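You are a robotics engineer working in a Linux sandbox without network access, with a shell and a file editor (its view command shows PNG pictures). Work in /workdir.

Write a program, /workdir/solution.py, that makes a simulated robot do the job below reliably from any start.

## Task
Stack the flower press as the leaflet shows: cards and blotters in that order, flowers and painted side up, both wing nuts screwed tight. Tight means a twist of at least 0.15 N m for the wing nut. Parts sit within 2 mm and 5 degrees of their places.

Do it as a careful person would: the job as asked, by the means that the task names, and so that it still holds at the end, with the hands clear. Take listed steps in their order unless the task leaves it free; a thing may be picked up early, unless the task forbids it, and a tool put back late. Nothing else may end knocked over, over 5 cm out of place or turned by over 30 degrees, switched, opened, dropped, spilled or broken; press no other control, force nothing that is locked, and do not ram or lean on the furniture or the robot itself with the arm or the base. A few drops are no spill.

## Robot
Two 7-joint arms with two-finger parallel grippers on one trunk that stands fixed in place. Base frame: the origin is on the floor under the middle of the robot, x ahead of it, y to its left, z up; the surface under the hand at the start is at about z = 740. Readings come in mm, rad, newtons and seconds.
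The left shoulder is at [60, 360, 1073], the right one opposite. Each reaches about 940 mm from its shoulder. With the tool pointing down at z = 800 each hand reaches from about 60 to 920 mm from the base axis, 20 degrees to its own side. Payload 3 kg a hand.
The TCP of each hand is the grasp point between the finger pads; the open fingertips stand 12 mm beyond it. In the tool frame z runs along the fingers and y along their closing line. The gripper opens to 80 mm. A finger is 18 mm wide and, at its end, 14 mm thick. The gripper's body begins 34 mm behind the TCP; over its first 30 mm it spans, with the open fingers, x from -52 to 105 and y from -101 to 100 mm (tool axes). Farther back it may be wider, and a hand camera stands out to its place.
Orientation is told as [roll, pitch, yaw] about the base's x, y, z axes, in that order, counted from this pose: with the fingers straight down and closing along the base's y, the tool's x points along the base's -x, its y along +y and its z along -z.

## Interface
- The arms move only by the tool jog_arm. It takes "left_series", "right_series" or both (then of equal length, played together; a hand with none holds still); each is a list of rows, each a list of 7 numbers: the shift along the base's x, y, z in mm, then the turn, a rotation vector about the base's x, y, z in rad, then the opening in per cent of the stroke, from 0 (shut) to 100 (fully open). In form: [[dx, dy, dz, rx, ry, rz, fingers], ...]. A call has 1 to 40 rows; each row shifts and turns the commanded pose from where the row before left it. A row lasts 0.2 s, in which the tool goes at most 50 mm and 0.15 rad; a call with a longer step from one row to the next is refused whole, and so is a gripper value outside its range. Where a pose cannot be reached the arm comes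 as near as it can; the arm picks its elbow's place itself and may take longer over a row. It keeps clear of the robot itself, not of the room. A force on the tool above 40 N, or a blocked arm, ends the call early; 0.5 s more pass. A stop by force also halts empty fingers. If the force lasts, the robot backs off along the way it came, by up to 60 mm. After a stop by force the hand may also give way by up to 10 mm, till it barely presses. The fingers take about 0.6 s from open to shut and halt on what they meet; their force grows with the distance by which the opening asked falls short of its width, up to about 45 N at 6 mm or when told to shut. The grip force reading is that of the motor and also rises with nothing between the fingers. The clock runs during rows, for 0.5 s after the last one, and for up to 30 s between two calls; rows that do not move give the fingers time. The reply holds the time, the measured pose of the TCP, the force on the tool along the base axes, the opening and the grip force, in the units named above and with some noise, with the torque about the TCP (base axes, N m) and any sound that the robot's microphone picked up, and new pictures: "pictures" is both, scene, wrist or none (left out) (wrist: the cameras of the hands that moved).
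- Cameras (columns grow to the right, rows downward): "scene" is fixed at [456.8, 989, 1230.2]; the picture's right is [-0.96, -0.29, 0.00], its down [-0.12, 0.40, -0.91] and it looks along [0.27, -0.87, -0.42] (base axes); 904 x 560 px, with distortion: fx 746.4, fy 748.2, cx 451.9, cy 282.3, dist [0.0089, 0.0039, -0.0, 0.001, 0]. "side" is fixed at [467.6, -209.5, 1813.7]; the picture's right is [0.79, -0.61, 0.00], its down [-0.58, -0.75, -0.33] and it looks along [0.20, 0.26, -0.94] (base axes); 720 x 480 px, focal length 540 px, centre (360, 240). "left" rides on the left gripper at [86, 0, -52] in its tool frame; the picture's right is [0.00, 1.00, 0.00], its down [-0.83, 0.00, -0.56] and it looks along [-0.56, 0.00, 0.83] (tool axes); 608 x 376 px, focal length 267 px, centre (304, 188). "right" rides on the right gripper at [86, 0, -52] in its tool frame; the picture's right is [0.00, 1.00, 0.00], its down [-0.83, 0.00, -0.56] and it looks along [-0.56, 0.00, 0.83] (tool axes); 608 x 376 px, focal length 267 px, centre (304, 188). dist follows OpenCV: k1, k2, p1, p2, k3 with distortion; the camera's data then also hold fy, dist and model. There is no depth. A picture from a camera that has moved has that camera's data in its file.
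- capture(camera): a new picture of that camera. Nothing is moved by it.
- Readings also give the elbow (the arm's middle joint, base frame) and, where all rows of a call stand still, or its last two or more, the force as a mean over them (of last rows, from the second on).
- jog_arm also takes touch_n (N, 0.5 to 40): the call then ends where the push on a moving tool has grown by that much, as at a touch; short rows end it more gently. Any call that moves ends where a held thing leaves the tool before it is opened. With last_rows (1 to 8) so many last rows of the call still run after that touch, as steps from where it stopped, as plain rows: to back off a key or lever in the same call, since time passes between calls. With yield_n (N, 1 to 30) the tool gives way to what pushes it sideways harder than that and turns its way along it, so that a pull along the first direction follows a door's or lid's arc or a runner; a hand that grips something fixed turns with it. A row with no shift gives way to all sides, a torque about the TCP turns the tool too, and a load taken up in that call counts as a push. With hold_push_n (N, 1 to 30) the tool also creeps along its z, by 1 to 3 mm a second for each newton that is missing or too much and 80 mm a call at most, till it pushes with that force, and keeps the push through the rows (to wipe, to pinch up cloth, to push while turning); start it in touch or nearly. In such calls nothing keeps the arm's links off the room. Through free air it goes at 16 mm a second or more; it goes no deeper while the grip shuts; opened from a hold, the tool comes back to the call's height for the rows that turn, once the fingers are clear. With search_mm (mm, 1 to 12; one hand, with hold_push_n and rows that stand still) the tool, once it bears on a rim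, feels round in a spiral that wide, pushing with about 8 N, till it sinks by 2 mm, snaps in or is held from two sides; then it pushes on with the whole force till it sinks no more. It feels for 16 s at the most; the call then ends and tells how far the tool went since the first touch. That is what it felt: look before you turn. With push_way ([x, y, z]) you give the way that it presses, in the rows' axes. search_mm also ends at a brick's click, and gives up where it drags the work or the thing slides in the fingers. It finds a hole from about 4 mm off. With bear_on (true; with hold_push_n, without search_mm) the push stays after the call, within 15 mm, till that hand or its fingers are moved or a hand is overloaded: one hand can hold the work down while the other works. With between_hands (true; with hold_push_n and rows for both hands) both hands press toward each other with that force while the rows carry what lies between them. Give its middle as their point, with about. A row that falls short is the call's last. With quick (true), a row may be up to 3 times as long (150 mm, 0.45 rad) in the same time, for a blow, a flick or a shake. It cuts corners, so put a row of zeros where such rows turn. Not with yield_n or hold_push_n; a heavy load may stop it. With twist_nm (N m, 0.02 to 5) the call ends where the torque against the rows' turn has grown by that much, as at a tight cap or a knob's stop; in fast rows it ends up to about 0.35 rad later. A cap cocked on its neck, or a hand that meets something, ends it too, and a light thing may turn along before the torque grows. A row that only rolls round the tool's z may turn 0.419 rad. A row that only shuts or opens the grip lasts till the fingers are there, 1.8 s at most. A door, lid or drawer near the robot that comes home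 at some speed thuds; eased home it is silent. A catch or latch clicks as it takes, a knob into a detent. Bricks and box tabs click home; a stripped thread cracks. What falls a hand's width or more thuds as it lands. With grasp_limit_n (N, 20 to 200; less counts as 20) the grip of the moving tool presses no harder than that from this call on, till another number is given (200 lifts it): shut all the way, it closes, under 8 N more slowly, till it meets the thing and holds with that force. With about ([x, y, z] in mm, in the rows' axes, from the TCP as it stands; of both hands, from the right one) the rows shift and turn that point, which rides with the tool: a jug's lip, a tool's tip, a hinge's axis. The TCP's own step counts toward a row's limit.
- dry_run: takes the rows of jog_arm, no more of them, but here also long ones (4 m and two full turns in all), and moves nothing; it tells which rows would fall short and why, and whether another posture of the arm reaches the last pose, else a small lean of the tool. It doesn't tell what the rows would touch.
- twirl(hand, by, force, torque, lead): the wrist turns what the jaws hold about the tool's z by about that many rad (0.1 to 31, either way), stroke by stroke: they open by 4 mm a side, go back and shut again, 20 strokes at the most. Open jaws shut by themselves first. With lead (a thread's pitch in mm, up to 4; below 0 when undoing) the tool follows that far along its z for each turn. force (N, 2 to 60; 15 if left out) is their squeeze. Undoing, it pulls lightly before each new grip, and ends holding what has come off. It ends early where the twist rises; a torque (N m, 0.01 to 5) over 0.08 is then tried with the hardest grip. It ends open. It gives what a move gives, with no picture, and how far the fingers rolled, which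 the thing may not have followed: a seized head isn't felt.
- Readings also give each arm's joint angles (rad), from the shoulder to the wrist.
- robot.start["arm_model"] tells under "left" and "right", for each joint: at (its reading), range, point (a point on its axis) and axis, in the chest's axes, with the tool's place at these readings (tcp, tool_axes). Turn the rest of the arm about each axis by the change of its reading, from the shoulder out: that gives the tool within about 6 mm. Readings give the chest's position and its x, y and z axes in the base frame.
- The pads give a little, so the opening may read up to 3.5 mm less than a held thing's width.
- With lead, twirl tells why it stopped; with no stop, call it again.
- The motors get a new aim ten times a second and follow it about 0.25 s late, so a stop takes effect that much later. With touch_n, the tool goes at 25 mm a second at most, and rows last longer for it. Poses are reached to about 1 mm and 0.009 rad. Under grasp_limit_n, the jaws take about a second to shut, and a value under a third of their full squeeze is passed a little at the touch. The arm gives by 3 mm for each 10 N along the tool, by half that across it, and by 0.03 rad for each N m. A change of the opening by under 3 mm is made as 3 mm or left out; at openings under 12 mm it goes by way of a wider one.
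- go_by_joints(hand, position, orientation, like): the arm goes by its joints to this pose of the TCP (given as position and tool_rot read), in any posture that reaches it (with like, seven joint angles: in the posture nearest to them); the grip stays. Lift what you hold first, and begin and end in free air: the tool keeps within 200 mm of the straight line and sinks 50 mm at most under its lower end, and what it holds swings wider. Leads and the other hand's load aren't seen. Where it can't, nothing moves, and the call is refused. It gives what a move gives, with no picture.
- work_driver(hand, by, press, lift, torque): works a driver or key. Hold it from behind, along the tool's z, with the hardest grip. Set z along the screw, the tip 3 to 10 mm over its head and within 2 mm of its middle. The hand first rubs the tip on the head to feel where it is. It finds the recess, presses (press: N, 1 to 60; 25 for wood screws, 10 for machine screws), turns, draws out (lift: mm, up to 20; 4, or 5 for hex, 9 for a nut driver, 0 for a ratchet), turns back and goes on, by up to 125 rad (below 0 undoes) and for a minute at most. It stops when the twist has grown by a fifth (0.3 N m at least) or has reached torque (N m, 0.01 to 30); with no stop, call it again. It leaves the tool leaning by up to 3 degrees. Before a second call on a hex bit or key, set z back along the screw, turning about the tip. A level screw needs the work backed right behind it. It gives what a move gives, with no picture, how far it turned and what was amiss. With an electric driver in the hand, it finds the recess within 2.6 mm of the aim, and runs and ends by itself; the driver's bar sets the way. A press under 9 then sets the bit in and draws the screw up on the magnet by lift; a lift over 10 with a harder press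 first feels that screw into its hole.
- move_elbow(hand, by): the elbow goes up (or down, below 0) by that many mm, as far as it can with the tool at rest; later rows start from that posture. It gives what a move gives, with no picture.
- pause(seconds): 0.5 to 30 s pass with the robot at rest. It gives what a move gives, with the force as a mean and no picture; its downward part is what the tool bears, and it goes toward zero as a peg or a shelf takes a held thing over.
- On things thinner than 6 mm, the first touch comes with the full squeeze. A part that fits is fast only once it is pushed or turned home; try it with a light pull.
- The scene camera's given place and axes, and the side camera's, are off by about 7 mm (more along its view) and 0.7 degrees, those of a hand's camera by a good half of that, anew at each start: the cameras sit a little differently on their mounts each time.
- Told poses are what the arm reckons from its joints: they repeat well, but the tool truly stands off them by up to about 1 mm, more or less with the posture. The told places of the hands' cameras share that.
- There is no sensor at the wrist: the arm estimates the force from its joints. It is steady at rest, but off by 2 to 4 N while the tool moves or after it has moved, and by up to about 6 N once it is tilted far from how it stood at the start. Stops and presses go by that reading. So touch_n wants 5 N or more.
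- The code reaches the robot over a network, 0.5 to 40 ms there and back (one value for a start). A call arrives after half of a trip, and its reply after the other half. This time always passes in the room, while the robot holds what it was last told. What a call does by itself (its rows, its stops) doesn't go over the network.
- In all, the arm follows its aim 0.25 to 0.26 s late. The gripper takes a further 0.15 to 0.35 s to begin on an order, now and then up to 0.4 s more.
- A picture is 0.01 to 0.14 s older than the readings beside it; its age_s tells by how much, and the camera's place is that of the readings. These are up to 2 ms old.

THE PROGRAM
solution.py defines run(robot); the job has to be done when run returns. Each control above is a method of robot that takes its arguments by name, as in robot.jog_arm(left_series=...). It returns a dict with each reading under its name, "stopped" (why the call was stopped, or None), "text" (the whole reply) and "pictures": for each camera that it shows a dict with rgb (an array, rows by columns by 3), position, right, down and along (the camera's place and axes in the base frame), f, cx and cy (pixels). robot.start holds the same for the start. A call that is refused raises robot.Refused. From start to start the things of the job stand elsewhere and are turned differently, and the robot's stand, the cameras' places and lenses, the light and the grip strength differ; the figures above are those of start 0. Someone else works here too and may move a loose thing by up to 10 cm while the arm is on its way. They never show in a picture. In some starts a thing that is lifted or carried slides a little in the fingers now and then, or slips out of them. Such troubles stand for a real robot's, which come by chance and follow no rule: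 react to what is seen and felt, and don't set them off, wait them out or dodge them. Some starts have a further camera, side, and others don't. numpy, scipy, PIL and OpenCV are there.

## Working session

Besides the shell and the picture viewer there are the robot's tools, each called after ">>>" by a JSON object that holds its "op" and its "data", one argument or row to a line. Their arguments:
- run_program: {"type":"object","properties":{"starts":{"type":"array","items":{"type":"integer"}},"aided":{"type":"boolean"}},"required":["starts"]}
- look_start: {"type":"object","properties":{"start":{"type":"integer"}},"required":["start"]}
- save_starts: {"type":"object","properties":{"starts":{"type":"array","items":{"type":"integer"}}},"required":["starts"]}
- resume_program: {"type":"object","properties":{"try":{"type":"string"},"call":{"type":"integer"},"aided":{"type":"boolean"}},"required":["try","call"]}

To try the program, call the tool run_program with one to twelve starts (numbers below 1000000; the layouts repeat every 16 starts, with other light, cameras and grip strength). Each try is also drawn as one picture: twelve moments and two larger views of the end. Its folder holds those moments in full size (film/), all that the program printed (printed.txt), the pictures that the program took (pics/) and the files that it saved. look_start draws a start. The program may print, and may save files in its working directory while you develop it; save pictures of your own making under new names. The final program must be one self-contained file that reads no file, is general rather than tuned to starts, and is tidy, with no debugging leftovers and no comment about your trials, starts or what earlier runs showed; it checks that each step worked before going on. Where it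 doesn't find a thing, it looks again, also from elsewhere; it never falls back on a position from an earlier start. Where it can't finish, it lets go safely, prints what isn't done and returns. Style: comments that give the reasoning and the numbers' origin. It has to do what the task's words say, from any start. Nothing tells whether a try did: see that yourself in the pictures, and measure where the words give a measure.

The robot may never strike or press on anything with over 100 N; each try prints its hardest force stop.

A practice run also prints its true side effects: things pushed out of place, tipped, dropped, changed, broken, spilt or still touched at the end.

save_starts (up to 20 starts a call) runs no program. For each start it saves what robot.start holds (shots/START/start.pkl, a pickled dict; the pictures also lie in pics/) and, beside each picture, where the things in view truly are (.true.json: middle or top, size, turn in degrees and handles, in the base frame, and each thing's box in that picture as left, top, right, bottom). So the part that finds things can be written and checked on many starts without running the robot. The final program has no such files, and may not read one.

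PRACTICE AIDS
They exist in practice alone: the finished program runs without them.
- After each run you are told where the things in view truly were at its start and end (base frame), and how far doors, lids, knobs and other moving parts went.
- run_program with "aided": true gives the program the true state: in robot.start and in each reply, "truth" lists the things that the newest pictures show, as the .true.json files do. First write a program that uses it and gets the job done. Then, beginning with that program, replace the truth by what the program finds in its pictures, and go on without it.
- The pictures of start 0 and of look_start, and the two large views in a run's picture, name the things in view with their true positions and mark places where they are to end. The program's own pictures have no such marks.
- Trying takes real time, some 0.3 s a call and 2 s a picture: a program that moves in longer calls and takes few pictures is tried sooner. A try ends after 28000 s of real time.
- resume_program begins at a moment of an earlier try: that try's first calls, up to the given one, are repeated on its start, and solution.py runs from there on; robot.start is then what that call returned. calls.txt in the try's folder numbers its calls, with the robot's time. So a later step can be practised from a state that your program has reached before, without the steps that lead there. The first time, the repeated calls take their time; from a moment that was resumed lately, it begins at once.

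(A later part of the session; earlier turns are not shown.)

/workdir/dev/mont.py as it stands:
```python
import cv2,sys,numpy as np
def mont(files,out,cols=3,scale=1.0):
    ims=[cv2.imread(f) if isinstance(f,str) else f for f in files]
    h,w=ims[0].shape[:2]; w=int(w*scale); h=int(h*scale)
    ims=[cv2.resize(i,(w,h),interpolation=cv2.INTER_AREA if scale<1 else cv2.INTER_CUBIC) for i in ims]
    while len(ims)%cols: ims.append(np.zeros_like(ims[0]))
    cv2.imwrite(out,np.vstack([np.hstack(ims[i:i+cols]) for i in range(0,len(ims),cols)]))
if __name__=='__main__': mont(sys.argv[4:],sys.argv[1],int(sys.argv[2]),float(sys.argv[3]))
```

```bash
cd /workdir; ls; ls dev runs; cat dev/base.py; cat dev/fit0.py
```

```text
dev
pics
runs
shots
solution.py
start0
summ.py
dev:
base.py
col.py
e1.py
e2.py
e3.py
e4.py
e5.py
fit0.py
mont.py
nutlib.py

runs:
003_start0
004_start1
005_start1
006_start1
007_start1
008_start0
008_start1
008_start6
008_start8
009_start1
010_start1
011_start1
012_start1
013_start1
import numpy as np, json, pickle, math
from scipy.spatial.transform import Rotation as Rot
R0=np.diag([-1.,1.,-1.])
def Rz(a): return Rot.from_rotvec([0,0,a]).as_matrix()
class Bot:
    def __init__(s,robot):
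        s.r=robot; s.last=robot.start; s.grip={'left':100.,'right':100.}; s.log=[]
        s.cmd={h:s.pose(h) for h in('left','right')}
    def pose(s,h):
        return np.array(s.last[h+'_position'],float), Rot.from_euler('xyz',s.last[h+'_tool_rot']).as_matrix()
    def show(s,h,tag=''):
        l=s.last
        print(tag,'t=%.1f'%l['time_s'],h,l[h+'_position'],l[h+'_tool_rot'],'F',l[h+'_contact_force'],'T',l[h+'_wrist_torque'],'w',l[h+'_grip_width'],'g',l[h+'_grasp_force'],'stop',l['stopped'])
    def move(s,h,p,R=None,grip=None,step=40,rstep=0.14,tail=0,**kw):
        p0,Rc=s.cmd[h]
        if R is None: R=Rc
        if grip is not None: s.grip[h]=grip
        d=np.array(p,float)-p0; w=Rot.from_matrix(R@Rc.T).as_rotvec()
        n=max(1,int(np.ceil(max(np.linalg.norm(d)/step,np.linalg.norm(w)/rstep))))
        rows=[[*(d/n),*(w/n),s.grip[h]]]*n+[[0]*6+[s.grip[h]]]*tail
        rows=[[float(x) for x in r] for r in rows]
        while rows:
            s.last=s.r.jog_arm(**{h+'_series':rows[:40]},**kw); rows=rows[40:]
            if s.last['stopped']: break
        s.cmd[h]=(np.array(p,float),R) if not s.last['stopped'] else s.pose(h)
        return s.last
    def snap(s,c,tag=''):
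        r=s.r.capture(camera=c)
        s.log.append((tag,c,r,{k:v for k,v in s.last.items() if k!='pictures'}))
        return r
    def save(s): pickle.dump(s.log,open('log.pkl','wb'))
def things(r,name): return [t for t in (r['truth']['things'] if isinstance(r['truth'],dict) else r['truth']) if t['name']==name]
import numpy as np, cv2, pickle, sys
from scipy.spatial.transform import Rotation as Rot
from scipy.optimize import least_squares
np.set_printoptions(precision=2,suppress=True,linewidth=160)
R0=np.diag([-1.,1,-1])
a=np.arcsin(0.5625); MR=np.array([[0,1,0],[-np.cos(a),0,-np.sin(a)],[-np.sin(a),0,np.cos(a)]]).T; MP=np.array([86,0,-52.])
class V:
    def __init__(s,p,d,h,mode):
        s.img=cv2.GaussianBlur(p['rgb'].astype(np.float32),(0,0),0.7); s.f=p['f']; s.c=np.array([p['cx']-.5,p['cy']-.5])
        Rt=Rot.from_euler('xyz',d[h+'_tool_rot']).as_matrix()@R0
        Rc=Rot.from_matrix(np.array([p['right'],p['down'],p['along']]).T).as_matrix()
        s.R0=Rt@MR if mode&1 else Rc
        s.p0=d[h+'_position']+s.R0@MR.T@MP if mode&2 else np.array(p['position'],float)
    def proj(s,P,m):
        Rt=s.R0@MR.T
        R=Rt@Rot.from_rotvec(np.radians(m[3:6])).as_matrix()@MR; p=s.p0+Rt@m[:3]
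        q=(P-p)@R; return q[:,:2]/np.maximum(q[:,2:],1)*s.f*(1+m[6]/100)+s.c
def samp(img,uv): return cv2.remap(img,uv[...,0].astype(np.float32),uv[...,1].astype(np.float32),cv2.INTER_LINEAR,borderMode=cv2.BORDER_REPLICATE)
def edges(v,uv,t,reach):
    n=np.c_[t[:,1],-t[:,0]]; s=np.arange(-reach-1,reach+1.01,.5)
    pr=sum(samp(v.img,uv[:,None]+n[:,None]*s[None,:,None]+k*t[:,None]) for k in(-1,0,1))/3
    g=np.linalg.norm(pr[:,2:]-pr[:,:-2],axis=2); s=s[1:-1]
    i=np.clip((g*np.exp(-.5*(s/reach)**2)).argmax(1),1,len(s)-2); r=np.arange(len(i))
    a,b,c=g[r,i-1],g[r,i],g[r,i+1]; off=s[i]+.25*np.clip((a-c)/np.minimum(a-2*b+c,-1e-3),-2,2)
    ok=(b>4)&(uv[:,0]>3)&(uv[:,0]<604)&(uv[:,1]>3)&(uv[:,1]<372)
    return uv+n*off[:,None],n,ok
def sheet(o,g,cam,th):
    x,y,yaw,z=o; L,W,H,r=g
    R=Rot.from_rotvec([0,0,np.radians(yaw)]).as_matrix(); c=R.T@(cam-[x,y,z]); P=[];T=[];K=[]
    for s in(1,-1):
        for u in np.linspace(-90,90,25): P.append([u,s*W,-th*(c[1]*s>27)]); T.append([1,0,0]); K.append(0)
        for u in np.linspace(-22,22,8): P.append([s*L,u,-th*(c[0]*s>97)]); T.append([0,1,0]); K.append(1)
        for a in np.arange(24)*np.pi/12:
            d=np.array([np.cos(a),np.sin(a)]); e=np.array([s*H,0])-c[:2]
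            if d@e/c[2]*th>0.15: continue
            P.append([s*H+r*d[0],r*d[1],0]); T.append([-d[1],d[0],0]); K.append(2)
    return np.array(P)@R.T+[x,y,z],np.array(T)@R.T,np.array(K)
def solve(run,h,mode,free_g,free_f=False,draw=False):
    log=pickle.load(open(f'runs/{run}/log.pkl','rb'))
    L=[l for l in log if l[1]==h and l[0] in('sheet',)]
    vs=[V(l[2]['pictures'][h],l[3],h,mode) for l in L]
    T=L[0][2]['truth']; T=T['things'] if isinstance(T,dict) else T
    c0=np.array(L[0][3][h+'_position'][:2]); t=min([t for t in T if 'card' in t['name'] or 'blot' in t['name']],key=lambda t:np.linalg.norm(t['centre'][:2]-c0))
    th=t['size'][2]
    x0=np.r_[np.zeros(7),t['centre'][:2],t['yaw'],754+th,97,27,78,4.]
    sig=np.r_[3,3,3,.4,.4,.4,2 if free_f else 1e-3,1e3,1e3,1e3,3,[3 if free_g else 1e-3]*2,3 if free_g else 1e-3,1]
    x=x0.copy()
    for reach in(16,12,8,5,3,2,2):
        obs=[]
        for v in vs:
            P,Tn,K=sheet(x[7:11],x[11:],v.p0,th); uv=v.proj(P,x); t2=v.proj(P+.1*Tn,x)-uv; t2/=np.linalg.norm(t2,axis=1)[:,None]+1e-9
            q,n,ok=edges(v,uv,t2,reach); 
            ok&=~((uv[:,1]>250)&(abs(uv[:,0]-304)>70))
            if reach>6: ok&=K<2
            Pl,_,_=sheet([0,0,0,0],x[11:],Rot.from_rotvec([0,0,-np.radians(x[9])]).apply(v.p0-[x[7],x[8],x[10]]),th)
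            obs.append((q,n,ok,K,x[7:11].copy(),Pl,x[11:].copy()))
        def res(x,split=False):
            out=[]
            for v,(q,n,ok,K,o,Pl,g) in zip(vs,obs):
                P=Pl.copy(); d=x[11:]-g
                P[K==0,1]+=np.sign(P[K==0,1])*d[1]; P[K==1,0]+=np.sign(P[K==1,0])*d[0]
                s=np.sign(P[K==2,0]); P[K==2,0]-=s*g[2]; P[K==2,:2]*=x[14]/g[3]; P[K==2,0]+=s*x[13]
                P=Rot.from_rotvec([0,0,np.radians(x[9])]).apply(P)+[x[7],x[8],x[10]]
                out.append((((v.proj(P,x)-q)*n).sum(1))[ok])
            return out if split else np.concatenate(out+[(x-x0)/sig*.3])
        x=least_squares(res,x,loss='soft_l1',f_scale=max(.4,reach/6)).x
    r=res(x,True)
    print(run[4:],h[0],mode,'mount',x[:7],'obj',x[7:11]-x0[7:11],'geo',x[11:],'mad',np.array([np.median(abs(k)) for k in r]))
    return x
if __name__=='__main__':
  for run in('008_start0','008_start1','008_start6','008_start8'):
    for h in('left','right'):
        for mode in(0,2,3): solve(run,h,mode,True)
```

```bash
cd /workdir; cat dev/e1.py dev/e2.py; echo ------; cat dev/nutlib.py; cat dev/e5.py; cat shots/0/pics/*left*.true.json | head -c 3000
```

```text
def run(robot):
    b=Bot(robot)
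    print(robot.start['truth'])
    st=robot.start
    base=things(st,'press base')[0]; card=sorted(things(st,'press card'),key=lambda t:t['centre'][0])[0]
    nut=things(st,'wing nut')[0]
    h='left'
    by=np.radians(base['yaw']); bc=np.array(base['centre'])
    b.move(h,[bc[0],bc[1],900],Rz(by)); b.show(h); print(b.last['text']); r=b.snap(h,'base'); print(r['text'], r.keys())
    b.move(h,[bc[0],bc[1],820],Rz(by)); b.show(h); b.snap(h,'base')
    u=np.array([np.cos(by),np.sin(by),0]); v=np.array([-u[1],u[0],0])
    b.move(h,np.array([bc[0],bc[1],820])-80*u,Rz(by)); b.show(h); b.snap(h,'base')
    b.move(h,[nut['centre'][0],nut['centre'][1],830],Rz(0)); b.show(h); b.snap(h,'nut')
    b.move(h,[nut['centre'][0],nut['centre'][1],770],Rz(0)); b.show(h); b.snap(h,'nut')
    b.move(h,[nut['centre'][0],nut['centre'][1],770],Rz(-1.4)); b.show(h); b.snap(h,'nut')
    b.move(h,[nut['centre'][0],nut['centre'][1],850]); 
    cy=np.radians(card['yaw']); cc=np.array(card['centre'])
    b.move(h,[cc[0],cc[1],850],Rz(cy),grip=85); b.show(h); b.snap(h,'card')
    b.move(h,[cc[0],cc[1],790]); b.show(h); b.snap(h,'card')
    b.move(h,[cc[0],cc[1],762],step=10); b.show(h)
    b.move(h,[cc[0],cc[1],762],grip=0,grasp_limit_n=20,tail=2); b.show(h); print(b.last['text']); b.snap(h,'held')
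    b.move(h,[cc[0],cc[1],830],step=15); b.show(h); r=b.snap(h,'held'); print(things(r,'press card'))
    b.move(h,[bc[0],bc[1],830],Rz(by)); b.show(h); r=b.snap(h,'held'); print(things(r,'press card'))
    b.move(h,[bc[0],bc[1],810]); b.show(h); r=b.snap(h,'held'); print(things(r,'press card'))
    b.move(h,[bc[0],bc[1],785],step=2,touch_n=6); b.show(h); r=b.snap(h,'held'); print(things(r,'press card')); print(b.last['text'])
    b.snap('scene')
    b.move(h,b.cmd[h][0],grip=85,tail=3); b.show(h)
    b.move(h,b.cmd[h][0]+[0,0,80]); b.snap(h)
    b.save()
def run(robot):
    b=Bot(robot)
    st=robot.start
    base=things(st,'press base')[0]; cards=sorted(things(st,'press card'),key=lambda t:t['centre'][0])
    order=[cards[0],things(st,'pansy blotter')[0],cards[1],things(st,'fern blotter')[0],cards[2],things(st,'daisy blotter')[0],cards[3],things(st,'top board')[0]]
    park={'left':[520,330,920],'right':[520,-350,920]}
    b.move('right',park['right'],Rz(np.pi/2))
    h='left'
    by=np.radians(base['yaw']-180); bc=np.array(base['centre'])
    P=np.array([560,-20.])
    for k in range(3):
        b.move(h,[bc[0],bc[1],850],Rz(by),grip=100); b.move(h,[bc[0],bc[1],754],step=15)
        b.move(h,b.cmd[h][0],grip=0,grasp_limit_n=30,tail=2); b.show(h,'base held')
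        b.move(h,[bc[0],bc[1],785],step=15); b.show(h,'base lifted'); print(b.last['text'].split('chest axes')[1])
        if b.last[h+'_grip_width']>50: break
        base=things(b.snap(h),'press base')[0]; print(base); by=np.radians(base['yaw']-180); bc=np.array(base['centre'])
    b.move(h,[*P,785],Rz(-np.pi/2),step=25); b.show(h,'carried'); b.move(h,[*P,754],step=8,tail=2); b.show(h,'base down')
    b.move(h,b.cmd[h][0],grip=100,tail=3); b.move(h,[*P,850]); r=b.snap(h,'base'); print(things(r,'press base'))
    top=752
    for t in order:
        h='left' if t['name']=='press card' else 'right'
        c=np.array(t['centre']); y=np.radians(t['yaw']+(0 if h=='left' else 180))
        b.move(h,[c[0],c[1],830],Rz(y),grip=85,tail=1); b.snap(h,'pre '+t['name'])
        b.move(h,[c[0],c[1],761],step=15,tail=1)
        b.move(h,b.cmd[h][0],grip=0,grasp_limit_n=20,tail=2); 
        b.move(h,[c[0],c[1],825],step=15)
        s=1 if h=='left' else -1
        b.move(h,[P[0]-55,P[1],825],Rz(-s*np.pi/2),tail=2); b.snap(h,'beside '+t['name'])
        b.move(h,[*P,810],step=15,tail=2); 
        b.move(h,[*P,top+13.5],step=4,touch_n=8); b.show(h,'down')
        b.move(h,b.cmd[h][0],grip=85,tail=3); 
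        b.move(h,[*P,840],tail=1); r=b.snap(h,'after '+t['name']); print([(x['name'],x['centre'],x['yaw'],x['foot_top_z']) for x in things(r,t['name'])+things(r,'press base') if abs(x['centre'][1]-P[1])<50])
        top+=t['size'][2]
        b.move(h,park[h])
    b.snap('scene')
    b.save()
------
def rep(b,h,tag):
    l=b.last
    t=l['truth']['things'] if isinstance(l['truth'],dict) else l['truth']
    f=lambda v:','.join(str(x) for x in v)
    print(tag,'t=%.0f'%l['time_s'],f(l[h+'_position']),l[h+'_tool_rot'][2],'F',f(l[h+'_contact_force']),'Tz',l[h+'_wrist_torque'][2],'w',l[h+'_grip_width'],'g',l[h+'_grasp_force'],'|',(l['stopped'] or '').split('): ')[-1][:50],' '.join('%s %s y%d t%d'%(x['name'][-4:],f([int(c) for c in x['centre']]),x['yaw'],x['tilt']) for x in t if x['name'] in('press base','wing nut') and abs(x['centre'][0]-560)<60), ' '.join(x for x in l['text'].split(']]')[-1].split('\n') if not x.startswith('stopped'))[:200])
def roll(b,h,ang,step=0.14,dz=0,**kw):
    n=int(np.ceil(abs(ang)/step))
    b.last=b.r.jog_arm(**{h+'_series':[[0,0,dz/n,0,0,ang/n,b.grip[h]]]*n},**kw); b.cmd[h]=b.pose(h)
def run(robot):
    b=Bot(robot); st=robot.start
    base=things(st,'press base')[0]; cards=sorted(things(st,'press card'),key=lambda t:t['centre'][0])
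    b.move('right',[500,-200,1050],Rz(0),tail=2); b.move('left',[500,300,1050],Rz(0),tail=2)
    b.snap('left','over'); b.snap('right','over')
    for h,t,s in(('left',cards[1],1),('right',things(st,'daisy blotter')[0],-1)):
        c=np.array(t['centre']); y0=np.radians(t['yaw']+(0 if s>0 else 180))
        for dy,z in((s*np.pi/2,880),(s*np.pi,830),(s*np.pi/2,800),(0,830),(0,790)):
            b.move(h,[c[0],c[1],z],Rz(y0+dy),tail=2); b.snap(h,'sheet')
        b.move(h,[c[0],c[1],880]); b.move(h,[520,s*380,950],Rz(-s*np.pi/2))
    h='left'; by=np.radians(base['yaw']); by=(by+np.pi)%np.pi-np.pi; bc=np.array(base['centre']); u=np.array([np.cos(by),np.sin(by),0]); bc[2]=0
    for off,z,dy in((0,860,0),(0,820,0),(156,820,0),(-78,820,0),(-78,820,np.pi/2),(-78,830,-np.pi/3)):
        b.move(h,bc+off*u+[0,0,z],Rz(by+dy),tail=2); b.snap(h,'base')
    n=min(things(st,'wing nut'),key=lambda t:t['centre'][0]); ny=np.radians(n['yaw']); ny=(ny+np.pi-.5)%np.pi-np.pi+.5; n=np.array(n['centre']); n[2]=0
    for off,z,dy in((75,820,0),(30,800,0),(0,790,0),(0,790,0.8)):
        b.move(h,n+Rz(ny+dy)@[off,0,z],Rz(ny+dy),tail=2); b.snap(h,'nut')
    b.save()
{"time_s": 0.0, "things": [{"name": "press base", "centre": [632.0, 134.0, 768.0], "size": [200.0, 60.0, 57.0], "yaw": -67.0, "tilt": 0, "foot_top_z": [740.0, 797.0], "box": [158, 23, 310, 127]}, {"name": "press card", "centre": [595.0, 379.0, 756.0], "size": [194.0, 54.0, 4.0], "yaw": -79.0, "tilt": 0, "foot_top_z": [754.0, 758.0], "box": [344, 7, 513, 88]}, {"name": "pansy blotter", "centre": [713.0, -140.0, 755.0], "size": [194.0, 54.0, 3.0], "yaw": -84.0, "tilt": 0, "foot_top_z": [754.0, 757.0], "box": [0, 114, 128, 160]}, {"name": "press card", "centre": [679.0, 398.0, 756.0], "size": [194.0, 54.0, 4.0], "yaw": -78.0, "tilt": 0, "foot_top_z":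 [754.0, 758.0], "box": [352, 82, 499, 147]}, {"name": "fern blotter", "centre": [541.0, -152.0, 755.0], "size": [194.0, 54.0, 3.0], "yaw": -85.0, "tilt": 0, "foot_top_z": [754.0, 757.0], "box": [0, 0, 63, 23]}, {"name": "press card", "centre": [763.0, 416.0, 756.0], "size": [194.0, 54.0, 4.0], "yaw": -77.0, "tilt": 0, "foot_top_z": [754.0, 758.0], "box": [358, 139, 488, 193]}, {"name": "daisy blotter", "centre": [627.0, -146.0, 755.0], "size": [194.0, 54.0, 3.0], "yaw": -87.0, "tilt": 0, "foot_top_z": [754.0, 757.0], "box": [0, 50, 100, 100]}, {"name": "press card", "centre": [847.0, 435.0, 756.0], "size": [194.0, 54.0, 4.0], "yaw": -76.0, "tilt": 0, "foot_top_z": [754.0, 758.0], "box": [363, 185, 480, 230]}, {"name": "top board", "centre": [799.0, -134.0, 759.0], "size": [200.0, 56.0, 10.0], "yaw": -86.0, "tilt": 0, "foot_top_z": [754.0, 764.0], "box": [15, 168, 152, 206]}, {"name": "wing nut", "centre": [737.0, 39.0, 750.0], "size": [34.0, 18.0, 20.0], "yaw": 9.0, "tilt": 0, "foot_top_z": [740.0, 760.0], "box": [175, 142, 190, 163]}, {"name": "wing nut", "centre": [788.0, 105.0, 750.0], "size": [34.0, 18.0, 20.0], "yaw": -30.0, "tilt": 0, "foot_top_z": [740.0, 760.0], "box": [224, 171, 236, 189]}, {"name": "drying rest", "centre": [670.0, -143.0, 747.0], "size": [120.0, 330.0, 14.0], "yaw": -86.0, "tilt": 0, "foot_top_z": [740.0, 754.0], "box": [0, 19, 130, 201]}, {"name": "drying rest", "centre": [721.0, 407.0, 747.0], "size": [120.0, 330.0, 14.0], "yaw": -77.0, "tilt": 0, "foot_top_z": [740.0, 754.0], "box": [371, 4, 478, 228]}]}
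```

```bash
cd /workdir; ls start0/pics; ls runs/008_start0/pics | head -50; ls runs/005_start1/pics | head -50; python3 - <<'E'
import pickle
for n in (0,5,12):
    s=pickle.load(open(f'shots/{n}/start.pkl','rb'))
    print(n,list(s['pictures'].keys()), s['left_position'], s['right_position'])
print(s.keys())
print(s['arm_model']['left'])
E
```

```text
000_left.json
000_left.png
000_right.json
000_right.png
000_scene.json
000_scene.png
000_side.json
000_side.png
000_left.json
000_left.png
000_right.json
000_right.png
000_scene.json
000_scene.png
000_side.json
000_side.png
003_left.json
003_left.png
004_right.json
004_right.png
007_left.json
007_left.png
009_left.json
009_left.png
012_left.json
012_left.png
014_left.json
014_left.png
016_left.json
016_left.png
021_right.json
021_right.png
024_right.json
024_right.png
026_right.json
026_right.png
029_right.json
029_right.png
031_right.json
031_right.png
036_left.json
036_left.png
038_left.json
038_left.png
040_left.json
040_left.png
043_left.json
043_left.png
045_left.json
045_left.png
048_left.json
048_left.png
050_left.json
050_left.png
053_left.json
053_left.png
055_left.json
055_left.png
000_left.json
000_left.png
000_right.json
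000_right.png
000_scene.json
000_scene.png
000_side.json
000_side.png
012_left.json
012_left.png
015_left.json
015_left.png
021_left.json
021_left.png
027_left.json
027_left.png
031_right.json
031_right.png
037_right.json
037_right.png
044_right.json
044_right.png
047_left.json
047_left.png
054_left.json
054_left.png
060_left.json
060_left.png
064_right.json
064_right.png
070_right.json
070_right.png
076_right.json
076_right.png
080_left.json
080_left.png
086_left.json
086_left.png
092_left.json
092_left.png
096_right.json
096_right.png
102_right.json
102_right.png
108_right.json
108_right.png
112_left.json
112_left.png
118_left.json
118_left.png
0 ['scene', 'right', 'left', 'side'] [638.9, 231.7, 1076.3] [564.9, -334.5, 982.2]
5 ['scene', 'right', 'left', 'side'] [539.7, 228.8, 994.0] [525.4, -216.9, 1060.0]
12 ['scene', 'right', 'left', 'side'] [490.4, 250.2, 1056.1] [509.2, -167.7, 1022.5]
dict_keys(['stopped', 'text', 'time_s', 'left_position', 'left_tool_rot', 'left_contact_force', 'left_wrist_torque', 'left_grip_width', 'left_grasp_force', 'left_joint angles', 'left_elbow', 'right_position', 'right_tool_rot', 'right_contact_force', 'right_wrist_torque', 'right_grip_width', 'right_grasp_force', 'right_joint angles', 'right_elbow', 'chest position', 'chest axes', 'pictures', 'arm_model'])
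{'at': [0.10088, -0.29548, 0.14259, 2.4288, 0.04957, 1.00671, 0.21276], 'range': [[-2.86234, 2.86234], [-1.72788, 1.72788], [-2.86234, 2.86234], [0.10472, 3.03687], [-2.86234, 2.86234], [-0.57596, 3.12414], [-3.64774, 2.07694]], 'point': [[60.0, 360.0, 0.0], [60.0, 360.0, 0.0], [-31.5, 369.3, 302.3], [45.0, 349.7, 326.1], [404.4, 268.6, 190.1], [404.4, 268.6, 190.1], [490.4, 250.1, 83.1]], 'axis': [[0.0, 0.0, -1.0], [0.1007, 0.9949, 0.0], [0.2897, -0.0293, -0.9567], [0.2349, 0.9711, 0.0414], [-0.8259, 0.177, 0.5353], [0.2092, 0.9779, -0.0005], [0.0008, 0.0004, 1.0]], 'slides': [False, False, False, False, False, False, False], 'tcp': [490.3, 250.1, -16.9], 'tool_axes': [[-1.0, -0.002, 0.0008], [-0.002, 1.0, -0.0004], [-0.0008, -0.0004, -1.0]]}
```

View /workdir/start0/pics/000_scene.png

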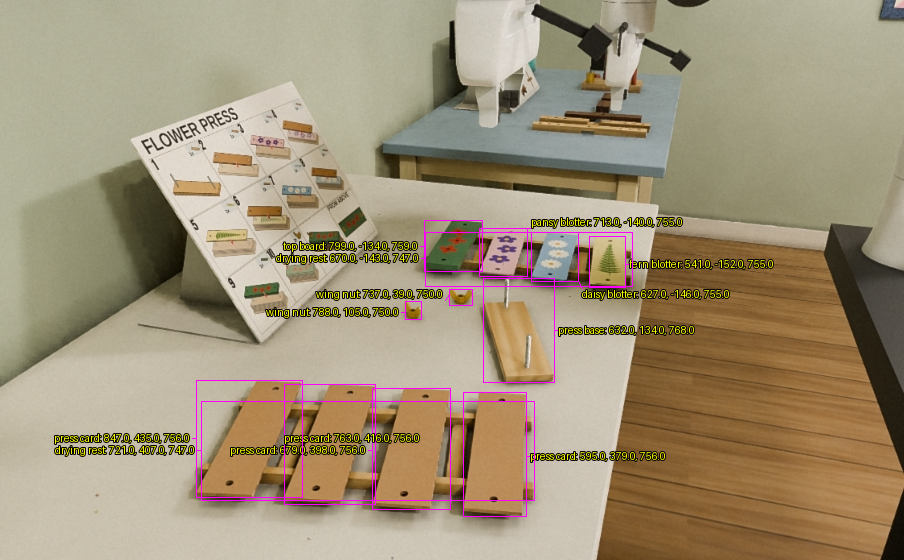

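View /workdir/start0/pics/000_side.png

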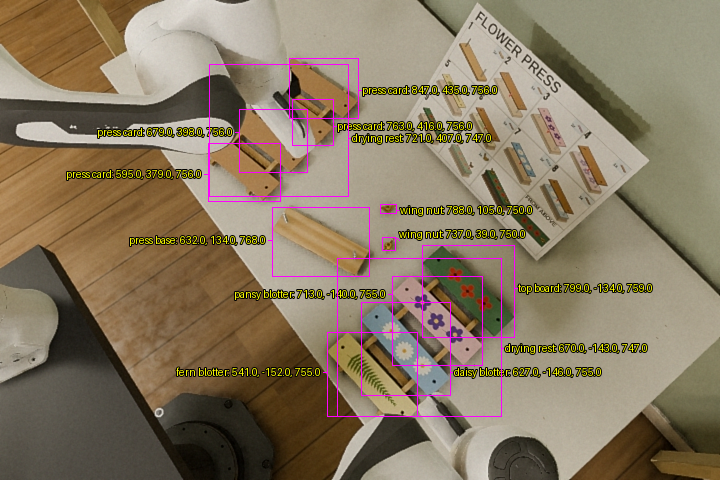

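```bash
cd /workdir; cd runs/008_start0/pics; python3 ../../../dev/mont.py /workdir/pics/m1.png 3 0.85 003_left.png 004_right.png 007_left.png 009_left.png 014_left.png 016_left.png 036_left.png 038_left.png 040_left.png 043_left.png 048_left.png 053_left.png; cd ../../005_start1/pics;  python3 ../../../dev/mont.py /workdir/pics/m2.png 3 0.85 012_left.png 015_left.png 021_left.png 027_left.png 031_right.png 037_right.png 044_right.png 054_left.png 060_left.png 096_right.png 102_right.png 108_right.png
```

```text
(no output)
```

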